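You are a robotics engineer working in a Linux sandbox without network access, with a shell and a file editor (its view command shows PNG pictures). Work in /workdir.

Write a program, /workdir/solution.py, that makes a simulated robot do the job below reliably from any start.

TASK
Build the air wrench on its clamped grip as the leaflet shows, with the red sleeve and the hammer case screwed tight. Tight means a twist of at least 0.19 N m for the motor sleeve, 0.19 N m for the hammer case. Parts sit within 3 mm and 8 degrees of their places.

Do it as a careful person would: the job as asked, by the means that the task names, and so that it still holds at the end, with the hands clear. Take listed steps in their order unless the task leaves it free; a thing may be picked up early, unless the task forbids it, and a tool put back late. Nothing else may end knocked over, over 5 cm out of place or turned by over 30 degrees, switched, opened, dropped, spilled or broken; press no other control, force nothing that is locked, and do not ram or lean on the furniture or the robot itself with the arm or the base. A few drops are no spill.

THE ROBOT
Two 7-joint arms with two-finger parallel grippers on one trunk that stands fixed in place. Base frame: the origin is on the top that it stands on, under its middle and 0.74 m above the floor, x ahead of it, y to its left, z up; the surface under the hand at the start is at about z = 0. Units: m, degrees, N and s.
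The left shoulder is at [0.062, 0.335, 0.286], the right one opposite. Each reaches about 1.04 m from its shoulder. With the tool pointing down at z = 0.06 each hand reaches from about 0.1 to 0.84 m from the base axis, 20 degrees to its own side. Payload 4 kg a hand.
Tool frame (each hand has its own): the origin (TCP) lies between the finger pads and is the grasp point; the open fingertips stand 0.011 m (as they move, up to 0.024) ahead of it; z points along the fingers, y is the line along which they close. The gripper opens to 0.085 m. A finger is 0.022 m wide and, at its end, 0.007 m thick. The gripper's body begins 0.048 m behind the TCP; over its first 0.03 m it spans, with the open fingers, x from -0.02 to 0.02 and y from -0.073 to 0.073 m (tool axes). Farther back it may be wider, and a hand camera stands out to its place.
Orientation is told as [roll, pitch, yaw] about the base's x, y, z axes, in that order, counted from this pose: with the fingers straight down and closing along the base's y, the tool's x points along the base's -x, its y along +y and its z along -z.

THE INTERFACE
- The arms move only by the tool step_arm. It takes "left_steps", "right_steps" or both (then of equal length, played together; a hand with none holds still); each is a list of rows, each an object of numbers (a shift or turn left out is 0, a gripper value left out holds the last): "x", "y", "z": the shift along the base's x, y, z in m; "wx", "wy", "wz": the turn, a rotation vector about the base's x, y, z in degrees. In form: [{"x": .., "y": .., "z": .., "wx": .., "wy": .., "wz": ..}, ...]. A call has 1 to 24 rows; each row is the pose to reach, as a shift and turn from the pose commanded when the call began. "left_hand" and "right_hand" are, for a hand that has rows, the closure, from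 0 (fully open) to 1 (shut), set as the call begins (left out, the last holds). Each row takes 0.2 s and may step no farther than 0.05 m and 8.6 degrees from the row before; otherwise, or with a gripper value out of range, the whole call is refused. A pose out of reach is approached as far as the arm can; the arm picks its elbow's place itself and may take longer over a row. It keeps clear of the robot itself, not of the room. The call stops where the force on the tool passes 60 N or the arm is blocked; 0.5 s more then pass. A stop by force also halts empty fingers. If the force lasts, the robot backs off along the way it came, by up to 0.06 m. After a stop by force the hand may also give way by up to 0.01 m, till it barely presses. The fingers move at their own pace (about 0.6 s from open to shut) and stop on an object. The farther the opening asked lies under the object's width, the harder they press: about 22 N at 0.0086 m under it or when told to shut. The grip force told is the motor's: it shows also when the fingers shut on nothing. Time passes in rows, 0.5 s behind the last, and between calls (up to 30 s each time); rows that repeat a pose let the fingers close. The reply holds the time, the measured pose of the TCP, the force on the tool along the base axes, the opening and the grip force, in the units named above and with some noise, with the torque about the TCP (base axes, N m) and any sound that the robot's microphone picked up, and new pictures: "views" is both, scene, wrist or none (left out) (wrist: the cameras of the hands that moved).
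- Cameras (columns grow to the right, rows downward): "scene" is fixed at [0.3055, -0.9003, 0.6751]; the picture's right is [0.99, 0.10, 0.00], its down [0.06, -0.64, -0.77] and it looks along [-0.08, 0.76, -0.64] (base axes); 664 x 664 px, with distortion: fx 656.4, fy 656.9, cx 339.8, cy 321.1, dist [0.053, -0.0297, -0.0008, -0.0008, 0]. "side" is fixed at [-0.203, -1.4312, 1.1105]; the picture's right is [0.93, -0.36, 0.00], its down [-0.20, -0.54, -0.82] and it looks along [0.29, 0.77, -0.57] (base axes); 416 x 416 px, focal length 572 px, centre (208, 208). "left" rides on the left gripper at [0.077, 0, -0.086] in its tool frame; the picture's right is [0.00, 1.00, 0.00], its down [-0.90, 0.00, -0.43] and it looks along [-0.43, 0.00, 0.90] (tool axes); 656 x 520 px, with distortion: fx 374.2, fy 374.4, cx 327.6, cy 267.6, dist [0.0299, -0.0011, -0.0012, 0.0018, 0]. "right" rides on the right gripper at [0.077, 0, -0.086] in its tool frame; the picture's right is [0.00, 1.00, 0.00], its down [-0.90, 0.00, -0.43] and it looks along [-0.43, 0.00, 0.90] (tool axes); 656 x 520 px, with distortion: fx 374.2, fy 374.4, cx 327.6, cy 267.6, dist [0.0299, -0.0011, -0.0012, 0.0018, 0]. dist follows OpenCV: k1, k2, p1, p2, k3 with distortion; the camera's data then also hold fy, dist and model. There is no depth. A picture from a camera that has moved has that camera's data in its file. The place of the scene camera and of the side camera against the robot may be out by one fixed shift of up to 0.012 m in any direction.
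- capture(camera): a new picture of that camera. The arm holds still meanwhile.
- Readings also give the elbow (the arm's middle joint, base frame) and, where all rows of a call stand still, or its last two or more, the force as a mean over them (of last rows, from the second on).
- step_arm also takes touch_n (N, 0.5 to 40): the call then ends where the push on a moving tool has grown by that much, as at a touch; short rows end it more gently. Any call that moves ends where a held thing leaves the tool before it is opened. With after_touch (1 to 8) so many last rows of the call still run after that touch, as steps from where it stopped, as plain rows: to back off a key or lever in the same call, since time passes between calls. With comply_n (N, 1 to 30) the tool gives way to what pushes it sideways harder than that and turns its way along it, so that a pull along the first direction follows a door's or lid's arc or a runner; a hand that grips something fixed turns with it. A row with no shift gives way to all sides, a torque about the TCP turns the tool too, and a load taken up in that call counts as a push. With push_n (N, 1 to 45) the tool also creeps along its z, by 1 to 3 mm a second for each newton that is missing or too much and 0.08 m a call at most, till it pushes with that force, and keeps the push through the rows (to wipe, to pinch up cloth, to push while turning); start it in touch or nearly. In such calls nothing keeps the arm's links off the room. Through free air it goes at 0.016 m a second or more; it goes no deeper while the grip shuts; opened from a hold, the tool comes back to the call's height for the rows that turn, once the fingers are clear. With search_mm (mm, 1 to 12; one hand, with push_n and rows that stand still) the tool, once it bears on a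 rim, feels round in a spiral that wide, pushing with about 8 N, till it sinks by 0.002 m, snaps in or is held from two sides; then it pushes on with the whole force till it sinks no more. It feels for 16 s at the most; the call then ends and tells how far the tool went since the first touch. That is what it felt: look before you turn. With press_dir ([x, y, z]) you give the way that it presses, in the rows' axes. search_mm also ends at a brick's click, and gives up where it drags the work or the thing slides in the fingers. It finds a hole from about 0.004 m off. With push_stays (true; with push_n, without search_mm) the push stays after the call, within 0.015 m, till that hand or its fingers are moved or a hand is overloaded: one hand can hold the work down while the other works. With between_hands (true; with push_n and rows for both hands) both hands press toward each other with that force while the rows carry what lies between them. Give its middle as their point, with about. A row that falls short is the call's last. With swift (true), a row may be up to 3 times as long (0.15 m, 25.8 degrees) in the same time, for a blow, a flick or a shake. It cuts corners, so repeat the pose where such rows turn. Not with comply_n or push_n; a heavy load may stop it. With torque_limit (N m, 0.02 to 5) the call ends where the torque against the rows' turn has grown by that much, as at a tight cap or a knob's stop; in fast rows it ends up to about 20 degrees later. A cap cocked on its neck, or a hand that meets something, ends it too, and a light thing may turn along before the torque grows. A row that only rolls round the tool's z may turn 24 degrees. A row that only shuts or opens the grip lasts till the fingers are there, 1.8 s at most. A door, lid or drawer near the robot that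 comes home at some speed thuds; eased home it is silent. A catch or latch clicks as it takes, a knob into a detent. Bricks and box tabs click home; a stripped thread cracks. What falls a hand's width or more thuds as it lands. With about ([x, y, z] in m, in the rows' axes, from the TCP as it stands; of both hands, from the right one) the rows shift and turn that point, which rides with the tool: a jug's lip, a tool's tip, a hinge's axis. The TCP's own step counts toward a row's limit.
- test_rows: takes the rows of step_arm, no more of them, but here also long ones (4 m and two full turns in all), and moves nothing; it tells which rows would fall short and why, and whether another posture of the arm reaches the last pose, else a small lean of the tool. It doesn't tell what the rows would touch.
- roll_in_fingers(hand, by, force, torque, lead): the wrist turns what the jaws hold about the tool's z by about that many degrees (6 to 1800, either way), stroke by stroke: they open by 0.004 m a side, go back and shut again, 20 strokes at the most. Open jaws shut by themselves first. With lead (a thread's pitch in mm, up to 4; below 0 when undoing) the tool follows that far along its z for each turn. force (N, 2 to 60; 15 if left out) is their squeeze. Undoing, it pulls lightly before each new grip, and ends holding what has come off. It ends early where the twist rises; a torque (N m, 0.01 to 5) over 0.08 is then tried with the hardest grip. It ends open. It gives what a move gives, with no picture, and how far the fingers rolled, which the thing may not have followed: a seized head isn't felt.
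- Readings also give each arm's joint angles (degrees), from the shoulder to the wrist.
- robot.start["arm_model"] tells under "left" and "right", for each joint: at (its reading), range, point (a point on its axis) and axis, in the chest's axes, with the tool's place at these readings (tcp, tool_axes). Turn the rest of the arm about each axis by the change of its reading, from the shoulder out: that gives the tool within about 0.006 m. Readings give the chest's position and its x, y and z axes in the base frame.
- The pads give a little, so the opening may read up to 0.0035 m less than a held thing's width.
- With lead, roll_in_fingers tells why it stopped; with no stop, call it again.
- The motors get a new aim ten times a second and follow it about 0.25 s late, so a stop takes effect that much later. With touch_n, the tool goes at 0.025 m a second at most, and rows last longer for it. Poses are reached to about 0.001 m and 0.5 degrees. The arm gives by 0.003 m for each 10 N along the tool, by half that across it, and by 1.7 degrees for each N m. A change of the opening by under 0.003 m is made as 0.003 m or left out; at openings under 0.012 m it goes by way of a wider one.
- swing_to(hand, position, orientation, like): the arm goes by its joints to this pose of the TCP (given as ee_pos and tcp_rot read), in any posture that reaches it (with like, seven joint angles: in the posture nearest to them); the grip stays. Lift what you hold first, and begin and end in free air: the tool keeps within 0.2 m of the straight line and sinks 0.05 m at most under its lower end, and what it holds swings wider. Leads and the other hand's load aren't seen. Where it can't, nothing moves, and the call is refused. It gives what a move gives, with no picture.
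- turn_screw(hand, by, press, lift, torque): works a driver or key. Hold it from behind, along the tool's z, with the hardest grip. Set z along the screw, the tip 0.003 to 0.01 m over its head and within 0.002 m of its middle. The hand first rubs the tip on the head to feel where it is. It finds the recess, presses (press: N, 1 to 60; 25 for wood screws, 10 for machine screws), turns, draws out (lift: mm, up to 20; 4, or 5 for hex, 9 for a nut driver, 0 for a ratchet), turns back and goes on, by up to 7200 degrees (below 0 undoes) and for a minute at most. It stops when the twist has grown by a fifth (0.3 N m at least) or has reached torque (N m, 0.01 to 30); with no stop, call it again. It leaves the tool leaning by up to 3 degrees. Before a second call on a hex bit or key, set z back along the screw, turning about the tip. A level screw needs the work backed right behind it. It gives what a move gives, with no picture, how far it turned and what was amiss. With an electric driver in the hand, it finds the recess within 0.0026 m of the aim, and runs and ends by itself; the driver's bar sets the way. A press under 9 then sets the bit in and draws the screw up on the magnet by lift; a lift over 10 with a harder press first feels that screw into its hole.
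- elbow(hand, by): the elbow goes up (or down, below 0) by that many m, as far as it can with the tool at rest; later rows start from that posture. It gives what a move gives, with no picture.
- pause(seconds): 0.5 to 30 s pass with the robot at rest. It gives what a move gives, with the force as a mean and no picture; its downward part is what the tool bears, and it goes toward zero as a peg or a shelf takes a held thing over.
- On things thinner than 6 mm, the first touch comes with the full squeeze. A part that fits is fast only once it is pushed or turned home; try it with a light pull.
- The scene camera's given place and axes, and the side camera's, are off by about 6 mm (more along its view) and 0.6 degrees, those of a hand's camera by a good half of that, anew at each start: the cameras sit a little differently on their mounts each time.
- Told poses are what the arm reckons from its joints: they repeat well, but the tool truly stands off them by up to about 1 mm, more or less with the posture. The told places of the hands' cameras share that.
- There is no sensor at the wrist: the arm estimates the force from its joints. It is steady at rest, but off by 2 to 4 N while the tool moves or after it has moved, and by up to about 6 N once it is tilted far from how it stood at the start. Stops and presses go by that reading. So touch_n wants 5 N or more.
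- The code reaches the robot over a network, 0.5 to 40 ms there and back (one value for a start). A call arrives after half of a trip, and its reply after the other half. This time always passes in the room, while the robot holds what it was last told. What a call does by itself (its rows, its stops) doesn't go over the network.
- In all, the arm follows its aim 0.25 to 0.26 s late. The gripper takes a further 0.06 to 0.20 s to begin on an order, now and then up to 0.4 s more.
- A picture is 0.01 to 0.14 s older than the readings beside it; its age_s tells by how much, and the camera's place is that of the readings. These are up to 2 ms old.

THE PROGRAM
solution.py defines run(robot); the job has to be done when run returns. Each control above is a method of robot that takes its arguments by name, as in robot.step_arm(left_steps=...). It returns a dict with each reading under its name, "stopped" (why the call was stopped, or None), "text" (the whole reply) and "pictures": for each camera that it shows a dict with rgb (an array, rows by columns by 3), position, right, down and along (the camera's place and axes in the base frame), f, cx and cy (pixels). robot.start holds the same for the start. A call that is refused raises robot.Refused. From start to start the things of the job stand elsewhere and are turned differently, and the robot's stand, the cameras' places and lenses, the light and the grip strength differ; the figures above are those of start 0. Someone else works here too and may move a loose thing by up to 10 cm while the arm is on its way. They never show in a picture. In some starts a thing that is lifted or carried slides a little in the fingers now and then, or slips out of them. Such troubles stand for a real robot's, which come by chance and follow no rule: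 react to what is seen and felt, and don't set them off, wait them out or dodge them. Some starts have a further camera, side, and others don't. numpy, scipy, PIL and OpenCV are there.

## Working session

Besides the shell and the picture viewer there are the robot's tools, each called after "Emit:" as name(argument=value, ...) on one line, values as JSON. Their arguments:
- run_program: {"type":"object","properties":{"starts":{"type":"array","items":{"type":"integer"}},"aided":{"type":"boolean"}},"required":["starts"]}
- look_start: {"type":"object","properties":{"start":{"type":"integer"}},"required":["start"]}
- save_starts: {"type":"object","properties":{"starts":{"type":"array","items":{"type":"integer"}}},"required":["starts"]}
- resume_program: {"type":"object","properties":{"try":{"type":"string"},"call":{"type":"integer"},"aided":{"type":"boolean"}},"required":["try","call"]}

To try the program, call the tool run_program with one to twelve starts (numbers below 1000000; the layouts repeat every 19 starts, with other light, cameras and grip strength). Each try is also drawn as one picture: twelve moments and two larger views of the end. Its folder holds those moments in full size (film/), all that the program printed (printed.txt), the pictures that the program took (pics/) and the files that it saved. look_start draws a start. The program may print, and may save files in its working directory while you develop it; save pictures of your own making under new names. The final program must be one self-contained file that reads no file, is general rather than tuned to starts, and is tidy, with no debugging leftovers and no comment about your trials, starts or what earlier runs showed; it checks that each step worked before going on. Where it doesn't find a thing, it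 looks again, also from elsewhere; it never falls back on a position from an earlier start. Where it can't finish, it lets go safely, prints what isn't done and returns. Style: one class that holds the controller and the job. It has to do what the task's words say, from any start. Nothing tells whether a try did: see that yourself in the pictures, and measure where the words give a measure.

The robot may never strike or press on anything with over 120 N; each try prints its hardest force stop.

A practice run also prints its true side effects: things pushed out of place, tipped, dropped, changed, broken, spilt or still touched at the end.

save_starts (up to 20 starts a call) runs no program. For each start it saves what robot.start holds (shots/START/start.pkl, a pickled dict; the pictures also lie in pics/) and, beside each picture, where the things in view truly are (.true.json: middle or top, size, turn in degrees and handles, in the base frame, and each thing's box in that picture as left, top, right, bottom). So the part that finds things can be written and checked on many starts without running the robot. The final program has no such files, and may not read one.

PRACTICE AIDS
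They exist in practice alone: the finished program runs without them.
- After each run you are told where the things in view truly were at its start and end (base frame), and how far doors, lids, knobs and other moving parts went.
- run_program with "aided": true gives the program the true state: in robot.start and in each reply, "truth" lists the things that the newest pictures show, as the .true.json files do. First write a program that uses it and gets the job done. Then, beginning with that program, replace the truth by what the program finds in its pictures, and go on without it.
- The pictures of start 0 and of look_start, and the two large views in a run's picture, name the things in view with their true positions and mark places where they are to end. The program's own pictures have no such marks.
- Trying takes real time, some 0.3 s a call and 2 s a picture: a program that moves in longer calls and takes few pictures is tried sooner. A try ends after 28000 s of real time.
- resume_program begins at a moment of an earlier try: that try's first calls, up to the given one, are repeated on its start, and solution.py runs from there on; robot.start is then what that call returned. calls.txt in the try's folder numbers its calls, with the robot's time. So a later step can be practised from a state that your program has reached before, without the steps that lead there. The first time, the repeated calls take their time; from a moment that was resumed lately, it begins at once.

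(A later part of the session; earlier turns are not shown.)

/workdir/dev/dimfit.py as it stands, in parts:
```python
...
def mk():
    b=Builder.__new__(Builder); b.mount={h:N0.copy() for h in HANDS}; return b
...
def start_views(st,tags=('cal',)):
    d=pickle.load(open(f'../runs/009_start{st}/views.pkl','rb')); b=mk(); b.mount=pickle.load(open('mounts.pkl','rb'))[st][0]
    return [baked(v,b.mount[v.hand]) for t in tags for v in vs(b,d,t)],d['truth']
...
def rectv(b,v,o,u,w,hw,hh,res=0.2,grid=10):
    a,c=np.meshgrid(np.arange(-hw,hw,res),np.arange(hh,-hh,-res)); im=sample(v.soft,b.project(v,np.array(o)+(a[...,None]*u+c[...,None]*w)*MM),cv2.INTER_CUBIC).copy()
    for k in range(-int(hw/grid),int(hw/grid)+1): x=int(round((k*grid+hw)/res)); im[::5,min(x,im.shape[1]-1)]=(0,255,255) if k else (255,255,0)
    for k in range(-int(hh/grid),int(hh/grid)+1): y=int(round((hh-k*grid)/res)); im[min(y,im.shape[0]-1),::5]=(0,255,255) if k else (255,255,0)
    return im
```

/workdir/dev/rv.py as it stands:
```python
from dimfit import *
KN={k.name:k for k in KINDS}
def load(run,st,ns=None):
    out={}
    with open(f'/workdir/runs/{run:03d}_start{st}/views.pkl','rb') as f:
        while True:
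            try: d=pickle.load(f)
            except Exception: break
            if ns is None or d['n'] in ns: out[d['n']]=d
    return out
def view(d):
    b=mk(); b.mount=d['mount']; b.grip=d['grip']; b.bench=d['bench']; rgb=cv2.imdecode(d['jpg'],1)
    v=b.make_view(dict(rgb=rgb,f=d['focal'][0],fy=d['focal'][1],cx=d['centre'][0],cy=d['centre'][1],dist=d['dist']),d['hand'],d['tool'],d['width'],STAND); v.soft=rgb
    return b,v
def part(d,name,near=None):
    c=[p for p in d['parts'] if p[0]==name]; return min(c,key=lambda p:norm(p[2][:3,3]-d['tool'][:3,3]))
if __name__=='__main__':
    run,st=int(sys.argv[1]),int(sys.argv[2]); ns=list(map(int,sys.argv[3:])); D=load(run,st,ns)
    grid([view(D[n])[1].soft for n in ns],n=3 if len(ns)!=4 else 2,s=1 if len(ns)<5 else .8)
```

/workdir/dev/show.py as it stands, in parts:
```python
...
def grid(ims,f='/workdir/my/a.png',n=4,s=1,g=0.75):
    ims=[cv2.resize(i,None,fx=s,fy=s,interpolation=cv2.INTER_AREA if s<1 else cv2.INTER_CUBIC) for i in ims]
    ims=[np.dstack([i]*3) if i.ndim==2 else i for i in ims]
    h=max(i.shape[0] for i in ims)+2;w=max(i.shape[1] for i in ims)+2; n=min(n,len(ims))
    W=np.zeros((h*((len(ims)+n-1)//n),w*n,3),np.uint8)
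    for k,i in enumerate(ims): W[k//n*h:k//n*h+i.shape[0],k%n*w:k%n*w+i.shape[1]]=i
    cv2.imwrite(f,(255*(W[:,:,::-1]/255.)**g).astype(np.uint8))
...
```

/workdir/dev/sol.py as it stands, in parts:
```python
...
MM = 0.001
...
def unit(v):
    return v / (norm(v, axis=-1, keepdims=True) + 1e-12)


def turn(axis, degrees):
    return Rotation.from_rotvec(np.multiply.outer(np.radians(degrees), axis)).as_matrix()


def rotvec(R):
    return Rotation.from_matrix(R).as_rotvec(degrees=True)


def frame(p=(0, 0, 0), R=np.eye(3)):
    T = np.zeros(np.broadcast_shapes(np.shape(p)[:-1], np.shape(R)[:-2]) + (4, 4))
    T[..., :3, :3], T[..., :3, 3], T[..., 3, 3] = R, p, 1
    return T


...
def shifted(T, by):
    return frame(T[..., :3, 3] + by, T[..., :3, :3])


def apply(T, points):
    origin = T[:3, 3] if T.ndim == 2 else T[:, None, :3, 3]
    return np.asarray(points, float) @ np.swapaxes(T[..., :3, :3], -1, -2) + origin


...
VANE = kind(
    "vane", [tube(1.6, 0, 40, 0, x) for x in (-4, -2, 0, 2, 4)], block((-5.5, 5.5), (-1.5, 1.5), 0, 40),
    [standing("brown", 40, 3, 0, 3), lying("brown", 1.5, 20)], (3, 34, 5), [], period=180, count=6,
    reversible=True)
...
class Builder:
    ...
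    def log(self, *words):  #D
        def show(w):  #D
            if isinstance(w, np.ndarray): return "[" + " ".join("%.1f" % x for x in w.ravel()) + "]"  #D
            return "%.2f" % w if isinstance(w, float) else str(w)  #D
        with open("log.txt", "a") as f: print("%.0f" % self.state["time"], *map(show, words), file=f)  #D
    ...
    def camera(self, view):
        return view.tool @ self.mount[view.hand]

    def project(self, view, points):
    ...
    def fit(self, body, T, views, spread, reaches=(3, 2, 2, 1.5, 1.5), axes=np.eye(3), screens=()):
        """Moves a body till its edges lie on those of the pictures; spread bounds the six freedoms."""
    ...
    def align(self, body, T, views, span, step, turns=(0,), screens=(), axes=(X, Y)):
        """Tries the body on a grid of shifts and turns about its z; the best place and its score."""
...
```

View /workdir/my/b.png

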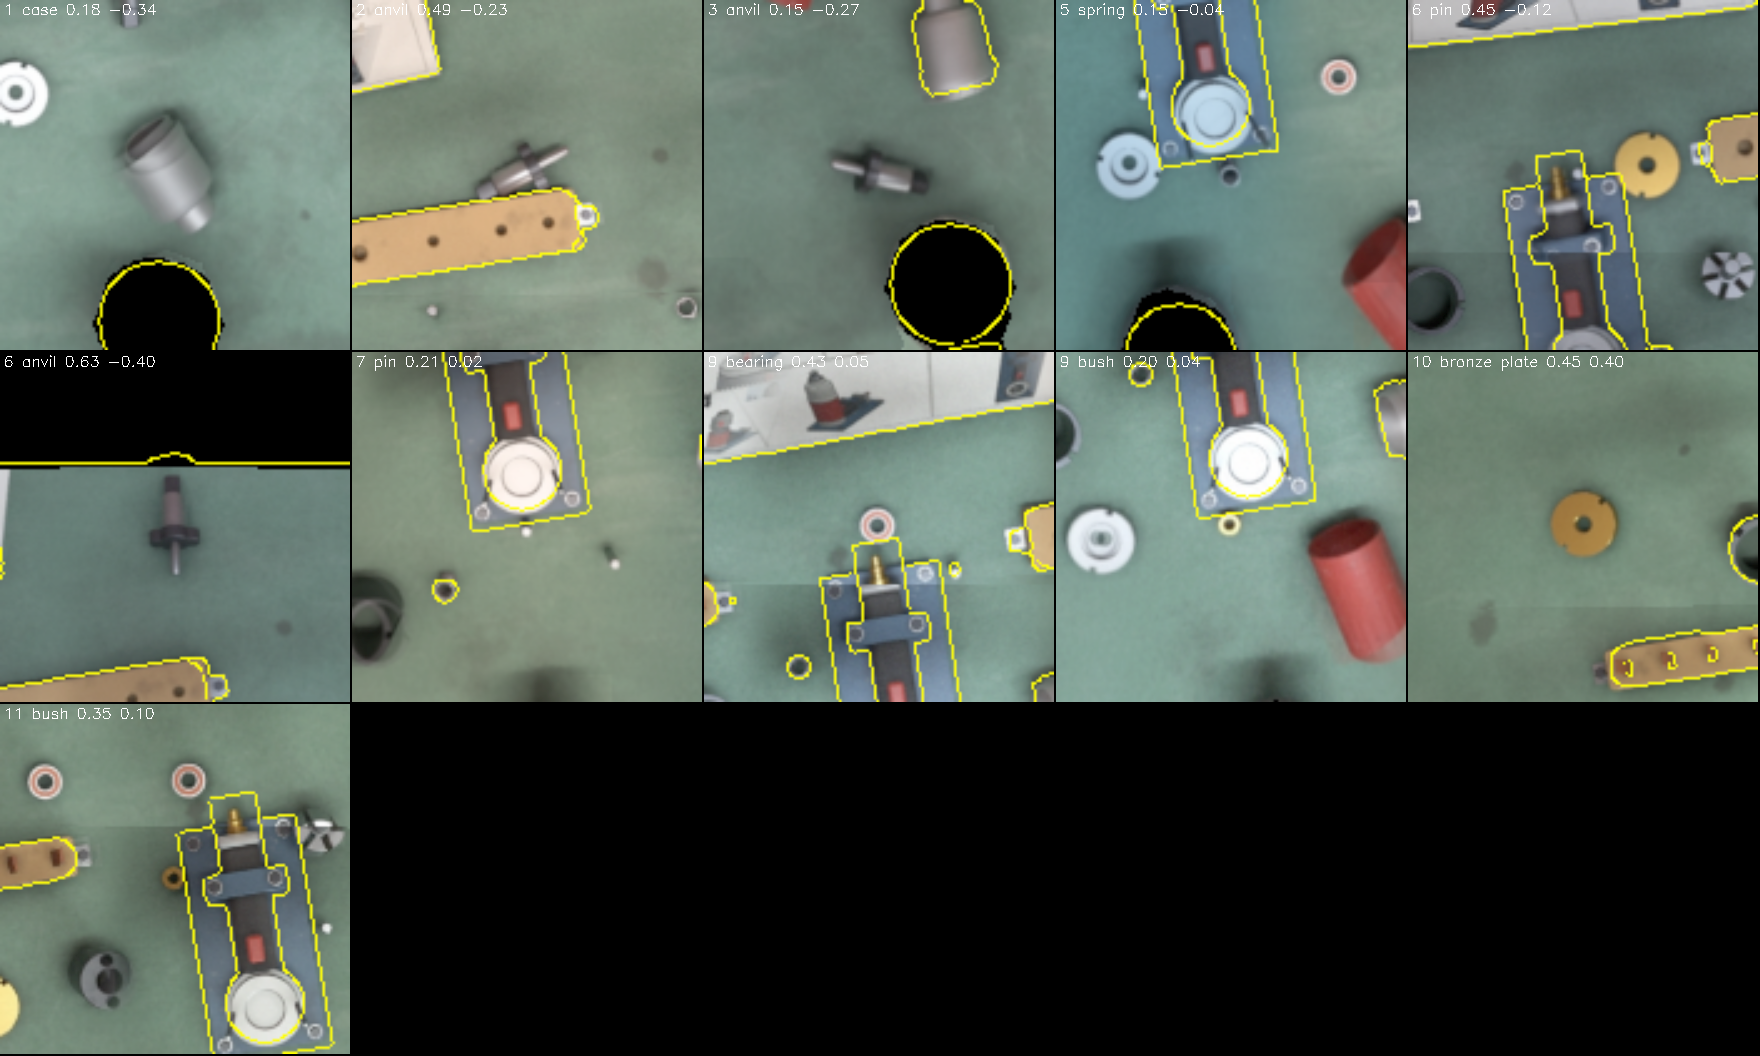

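View /workdir/my/a.png

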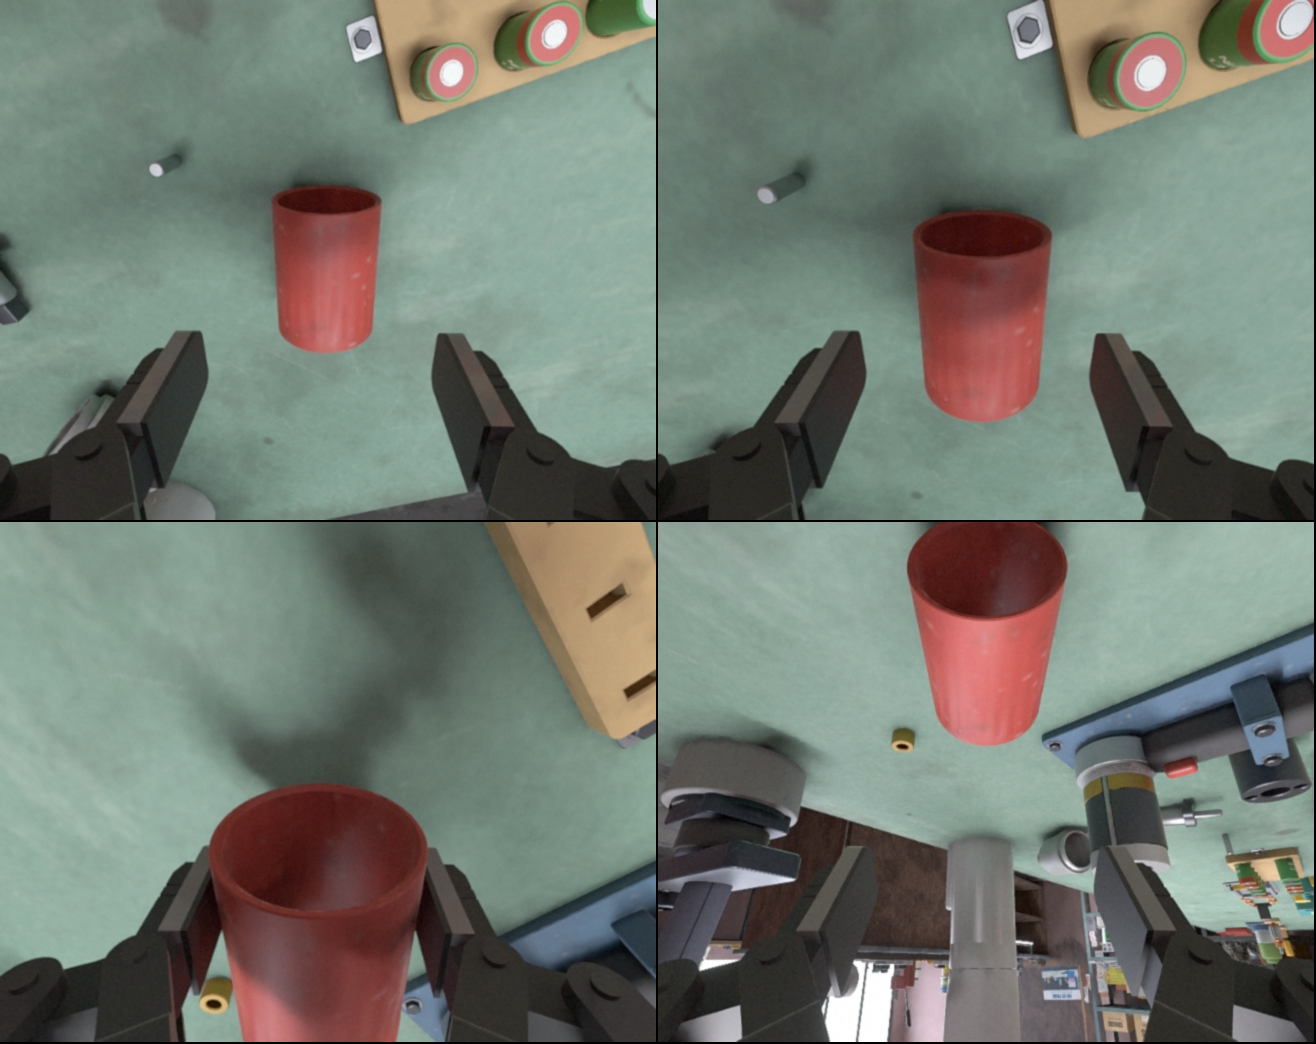

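```bash
cd /workdir && for s in 0 1 8; do echo == $s; grep -E "PICK| in |search|REFUSED|screw" runs/010_start$s/log.txt | sed -E 's/^[0-9]+ PICK ([a-z]+) .*/\1/; s/^[0-9]+ +in (True|False) ([0-9.]+) want ([0-9.]+).*/\2(\3)/; s/^[0-9]+ +search ([0-9.]+).*/S\1/' | cut -c1-260 | tr '\n' ' '; echo; done; cd dev; cat > t.py <<'E'
from rv import *
ims=[]
D=load(10,1,[91]); b,v=view(D[91]); G=b.grip[v.hand]; print(apply(inv(G),b.camera(v)[:3,3]))
V,_=start_views(6); b=mk(); G=pickle.load(open('mounts.pkl','rb'))[6][1]
for v in V[:12]:
    g=G[v.hand]; e=apply(inv(g),b.camera(v)[:3,3]); u=b.project(v,apply(g,[.14,0,.02])); print(v.hand,e,u)
    if 0<u[0]<656 and 0<u[1]<400 and len(ims)<4: ims.append(rectv(b,v,apply(g,[.12,0,.02 if len(ims)%2 else .034]),g[:3,0],g[:3,1],60,55,.18))
grid(ims,n=2)
E
python3 t.py
```

```text
== 0
bearing 36.88(35.50) bronze 163   down stopped in row 7 (right hand): the force on the tool changed by as much as was asked; the commanded pose now lies on the row's line, as far along as the tool got [-0.1 -0.2 0.3] [0.6 -0.2 0.7] bronze 40.78(40.50) rotor 42.61(40.30) cylinder 53.01(52.50) vane 73.31(74.00) vane 74.08(74.00) vane 338 STOP left stopped in row 3 (left hand): the held thing left the tool; the commanded pose is now the measured one [0.6 0.4 0.3]  allow a turn about the tool's z of: [280.0, -210.0] stopped in row 3 (left hand): the held thing left the tool; the commanded pose is now the measured one vane 73.88(74.00) vane 74.02(74.00) vane 74.33(74.00) vane 73.79(74.00) alloy 504   down stopped in row 7 (left hand): the force on the tool changed by as much as was asked; the commanded pose now lies on the row's line, as far along as the tool got [-0.0 0.1 0.1] [-1.5 0.4 2.4] alloy 93.18(92.50) bearing 542 STOP left stopped in row 1 (left hand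): the held thing left the tool; the commanded pose is now the measured one [0.4 -0.7 -130.9]  allow a turn about the tool's z of: [190.0, -220.0] stopped in row 1 (left hand): the held thing left the tool; the commanded pose is now the measured one bearing 100.38(100.00) sleeve 36.88(32.00) 695   screw 33.98 None ight_ft_force: [1.1, 1.2, -0.2] 721   screw 33.48 the twist at the wrist rose to the torque asked for , -0.15] cage 740 STOP left stopped in row 3 (left hand): the held thing left the tool; the commanded pose is now the measured one [0.2 -0.3 -0.3] s allow a turn about the tool's z of: [40.0, -200.0] stopped in row 3 (left hand): the held thing left the tool; the commanded pose is now the measured one 741 STOP left stopped in row 1 (left hand): the held thing left the tool; the commanded pose is now the measured one [-0.3 0.7 -82.0] s allow a turn about the tool's z of: [40.0, -200.0] stopped in row 1 (left hand): the held thing left the tool; the commanded pose is now the measured one cage 793   down stopped in row 7 (left hand): the force on the tool changed by as much as was asked; the commanded pose now lies on the row's line, as far along as the tool got [0.0 0.3 0.1] [1.0 -1.2 -2.6] cage 109.58(108.50) pin 136.18(136.00) pin 866   down stopped in row 7 (left hand): the force on the tool changed by as much as was asked; the commanded pose now lies on the row's line, as far along as the tool got [-0.2 -0.1 -0.4] [0.1 -1.5 1.5] pin 135.98(136.00) bush 147.98(148.00) spring 143.28(143.50) anvil 950 STOP left stopped in row 3 (left hand): the held thing left the tool; the commanded pose is now the measured one [-0.2 -0.0 -0.6]  allow a turn about the tool's z of: [140.0, -270.0] stopped in row 3 (left hand): the held thing left the tool; the commanded pose is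 now the measured one 
== 1
bearing 37.37(35.50) bronze 41.37(40.50) rotor 40.07(40.30) cylinder 53.66(52.50) vane 74.05(74.00) vane 73.76(74.00) vane 73.87(74.00) vane 73.44(74.00) vane 73.96(74.00) vane 73.87(74.00) alloy 101.57(92.50) 442 STOP left stopped in row 3 (left hand): it sank and bears again, or is held from two sides; the commanded pose is now the measured one [0.7 0.3 -7.3] uch: [-0.0002, 0.0002, -0.0073] stopped in row 3 (left hand): it sank and bears again, or is held from two sides; the commanded pose is now the measured one S94.27 stopped in row 3 (left hand): it sank and bears again, or is held from two sides; the commanded pose is now the measured one bearing 100.56(100.00) sleeve sleeve 528 REFUSED it found no way there; nothing moved 
== 8
bearing 36.32(35.50) bronze 40.63(40.50) rotor 39.43(40.30) cylinder 99.03(52.50) S52.23 vane 73.53(74.00) vane 74.42(74.00) vane 74.42(74.00) vane 73.71(74.00) vane 91.53(74.00) S68.82 vane 91.33(74.00) 447 STOP left stopped in row 3 (left hand): it sank and bears again, or is held from two sides; the commanded pose is now the measured one [-0.3 1.3 -23.2] st touch: [0.0, 0.0014, -0.0231] stopped in row 3 (left hand): it sank and bears again, or is held from two sides; the commanded pose is now the measured one S68.10 stopped in row 3 (left hand): it sank and bears again, or is held from two sides; the commanded pose is now the measured one alloy 92.83(92.50) bearing 511   down stopped in row 7 (left hand): the force on the tool changed by as much as was asked; the commanded pose now lies on the row's line, as far along as the tool got [-0.3 0.5 -0.2] [-1.3 -2.6 0.3] bearing 100.43(100.00) sleeve 555 REFUSED it found no way there; nothing moved 
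[0.09 0.27 0.17]
left [-0.08  0.01  0.33] [324.98 329.73]
left [-0.08  0.01  0.21] [323.14 430.22]
left [ 0.02 -0.07  0.21] [ 52.58 141.47]
left [0.06 0.05 0.21] [550.84   0.86]
left [0.01 0.01 0.21] [ 605.43 -219.93]
left [0.11 0.1  0.17] [635.47 -73.34]
right [-0.06  0.05  0.33] [414.92 305.09]
right [-0.06  0.05  0.21] [452.83 398.21]
right [0.06 0.05 0.21] [528.4  -31.42]
right [ 0.01 -0.07  0.21] [ 57.72 175.64]
right [ 0.   -0.01  0.21] [ 8.5  34.03]
right [ 0.03 -0.14  0.17] [ 40.2  133.91]
```

View /workdir/my/a.png

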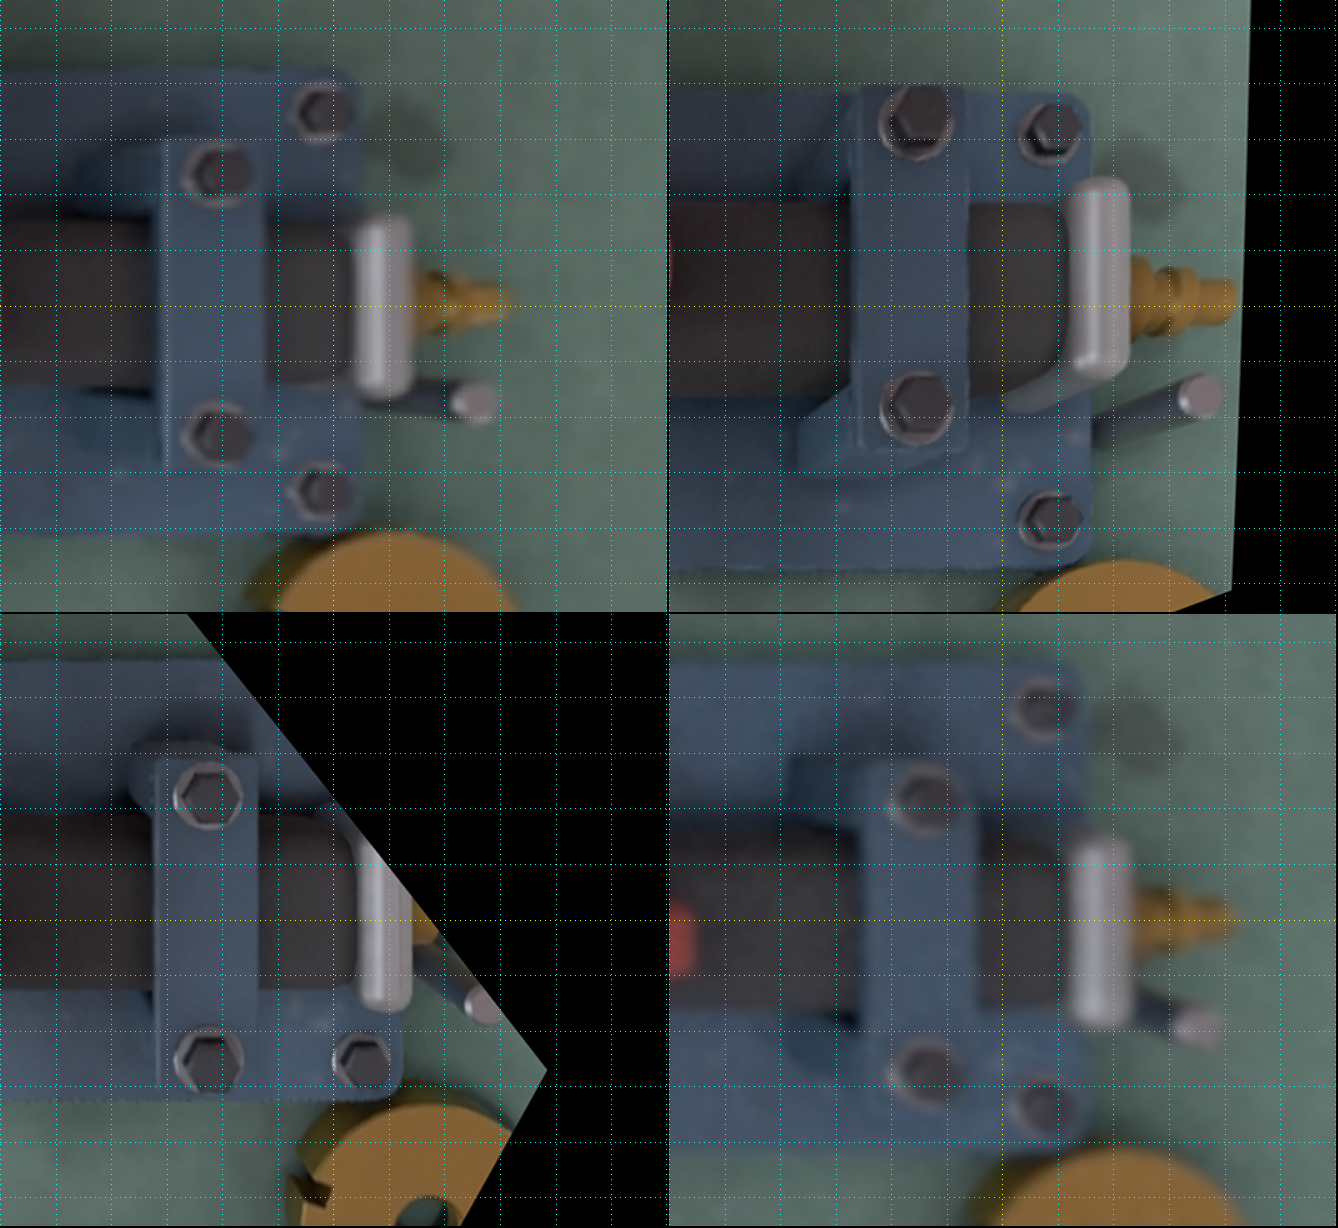

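```bash
cd /workdir/dev && cat > t.py <<'E'
from rv import *
import re
for st in (0,1):
    D=load(10,st); prev=None; o=[]
    L=open(f'../runs/010_start{st}/log.txt').read().splitlines()
    for i,l in enumerate(L):
        if ' held ' in l and 'STOP' not in l and 'stopped' not in l:
            n=int(L[i-1].split()[-1]); d=D[n]; b,v=view(d); name,H=d['held']; k=KN[name]
            down=unit(v.tool[2,:3]*[-1,0,-1]); piv=apply(H,[0,0,k.level])
            S=np.array([[b.align(k,v.tool@frame(piv+down*s*MM,turn(Y,t))@frame(-piv)@H,[v],0,1)[1] for t in np.arange(-15,16,2.5)] for s in range(-2,11)])
            a,c=np.unravel_index(S.argmax(),S.shape); S2=S.copy(); S2[1:4,5:8]=0
            o.append('%s %d: %.2f best %.2f (%d,%.1f) far %.2f'%(name[:4],n,S[2,6],S.max(),a-2,-15+2.5*c,S2.max()))
    print(st,' | '.join(o))
E
python3 t.py
```

```text
0 bear 17: 0.35 best 0.35 (0,0.0) far 0.32 | bron 23: 0.51 best 0.51 (0,0.0) far 0.26 | bron 26: 0.52 best 0.52 (0,0.0) far 0.33 | roto 32: 0.39 best 0.47 (3,0.0) far 0.47 | cyli 38: 0.44 best 0.44 (0,0.0) far 0.24 | vane 44: 0.17 best 0.33 (5,-7.5) far 0.33 | vane 50: 0.42 best 0.50 (7,-7.5) far 0.50 | vane 58: 0.42 best 0.53 (8,-10.0) far 0.53 | vane 64: 0.43 best 0.54 (9,-10.0) far 0.54 | vane 70: 0.44 best 0.56 (5,-7.5) far 0.56 | vane 84: 0.23 best 0.26 (2,-2.5) far 0.26 | allo 90: 0.33 best 0.33 (0,0.0) far 0.21 | allo 93: 0.37 best 0.37 (0,0.0) far 0.24 | bear 109: 0.43 best 0.43 (0,0.0) far 0.36 | slee 115: 0.32 best 0.38 (-1,0.0) far 0.37 | cage 131: 0.48 best 0.48 (0,0.0) far 0.25 | cage 134: 0.30 best 0.50 (1,0.0) far 0.30 | pin 140: 0.27 best 0.33 (-1,0.0) far 0.23 | pin 146: 0.21 best 0.23 (-1,0.0) far 0.20 | pin 149: 0.31 best 0.31 (0,0.0) far 0.21 | bush 155: 0.39 best 0.43 (0,-2.5) far 0.42 | spri 161: 0.20 best 0.26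 (0,7.5) far 0.26
1 bear 17: 0.38 best 0.38 (0,0.0) far 0.33 | bron 23: 0.53 best 0.53 (0,0.0) far 0.35 | roto 29: 0.47 best 0.47 (0,0.0) far 0.35 | cyli 35: 0.40 best 0.40 (0,0.0) far 0.30 | vane 41: 0.20 best 0.27 (0,-2.5) far 0.27 | vane 47: 0.47 best 0.53 (0,-2.5) far 0.51 | vane 53: 0.22 best 0.30 (3,-5.0) far 0.30 | vane 59: 0.47 best 0.56 (9,-10.0) far 0.56 | vane 65: 0.25 best 0.31 (9,15.0) far 0.31 | vane 71: 0.16 best 0.28 (0,-2.5) far 0.27 | allo 77: 0.18 best 0.39 (1,0.0) far 0.28 | bear 84: 0.44 best 0.44 (0,2.5) far 0.37 | slee 90: 0.10 best 0.31 (0,5.0) far 0.31
```

```bash
cd /workdir/dev && cat > t.py <<'E'
from rv import *
import re
for st in (0,1,8):
    D=load(10,st); prev=None; o=[]
    L=open(f'../runs/010_start{st}/log.txt').read().splitlines()
    for i,l in enumerate(L):
        if ' held ' in l and 'STOP' not in l and 'stopped' not in l:
            n=int(L[i-1].split()[-1]); d=D[n]; b,v=view(d); name,H=d['held']; k=KN[name]; A=v.tool[:3,:3]
            if k is VANE: continue
            T0=v.tool@H; T1,m1=b.fit(k,T0,[v],[.0004,.0002,.0004,.1,.7,1 if k.period else 0],axes=A); s1=b.align(k,T1,[v],0,1)[1]
            R=[b.fit(k,shifted(T0,-Z*s*MM),[v],[.0005,.0002,.002,.1,3,1 if k.period else 0],axes=A) for s in (0,2,4,6)]
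            R=[(T,b.align(k,T,[v],0,1)[1],m) for T,m in R]; T2,s2,m2=max(R,key=lambda r:r[1])
            piv=[0,0,k.level]; dd=A.T@(apply(T2,piv)-apply(T0,piv))/MM
            o.append('%s %.2f>%.2f (%.1f %.1f %.0f)'%(name[:4],s1,s2,dd[0],dd[2],(A.T@rotvec(T2[:3,:3]@T0[:3,:3].T))[1]))
    print(st,' | '.join(o))
E
python3 t.py
```

```text
0 bear 0.36>0.36 (0.2 -0.2 -0) | bron 0.49>0.49 (-0.1 -0.0 0) | bron 0.53>0.53 (0.0 -0.3 0) | roto 0.39>0.48 (-0.1 3.0 -0) | cyli 0.44>0.44 (0.1 -0.4 1) | allo 0.35>0.35 (-0.0 -0.1 -1) | allo 0.39>0.39 (0.4 -0.2 -0) | bear 0.42>0.43 (0.2 -0.5 -0) | slee 0.40>0.40 (-0.7 0.2 -0) | cage 0.47>0.48 (-0.0 0.1 0) | cage 0.54>0.54 (-0.1 1.1 -0) | pin 0.35>0.35 (-0.2 -0.5 0) | pin 0.24>0.24 (-0.2 -0.1 0) | pin 0.35>0.34 (0.0 -0.4 -0) | bush 0.41>0.43 (0.3 -0.4 -2) | spri 0.20>0.19 (0.2 -0.4 -1)
1 bear 0.38>0.39 (0.2 -0.4 1) | bron 0.54>0.54 (0.1 -0.4 1) | roto 0.46>0.46 (0.2 -0.3 -0) | cyli 0.49>0.49 (-0.7 0.0 0) | allo 0.40>0.41 (0.1 1.0 0) | bear 0.44>0.45 (-0.0 0.3 1) | slee 0.10>0.24 (-0.1 2.5 1)
8 bear 0.38>0.37 (0.2 -1.1 0) | bron 0.49>0.49 (-0.1 -0.2 0) | roto 0.42>0.42 (0.5 0.3 -1) | cyli 0.33>0.36 (0.1 1.2 -0) | allo 0.37>0.36 (-0.0 -0.5 0) | bear 0.43>0.43 (0.4 -0.6 -0) | bear 0.42>0.42 (0.4 -0.2 0)
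```

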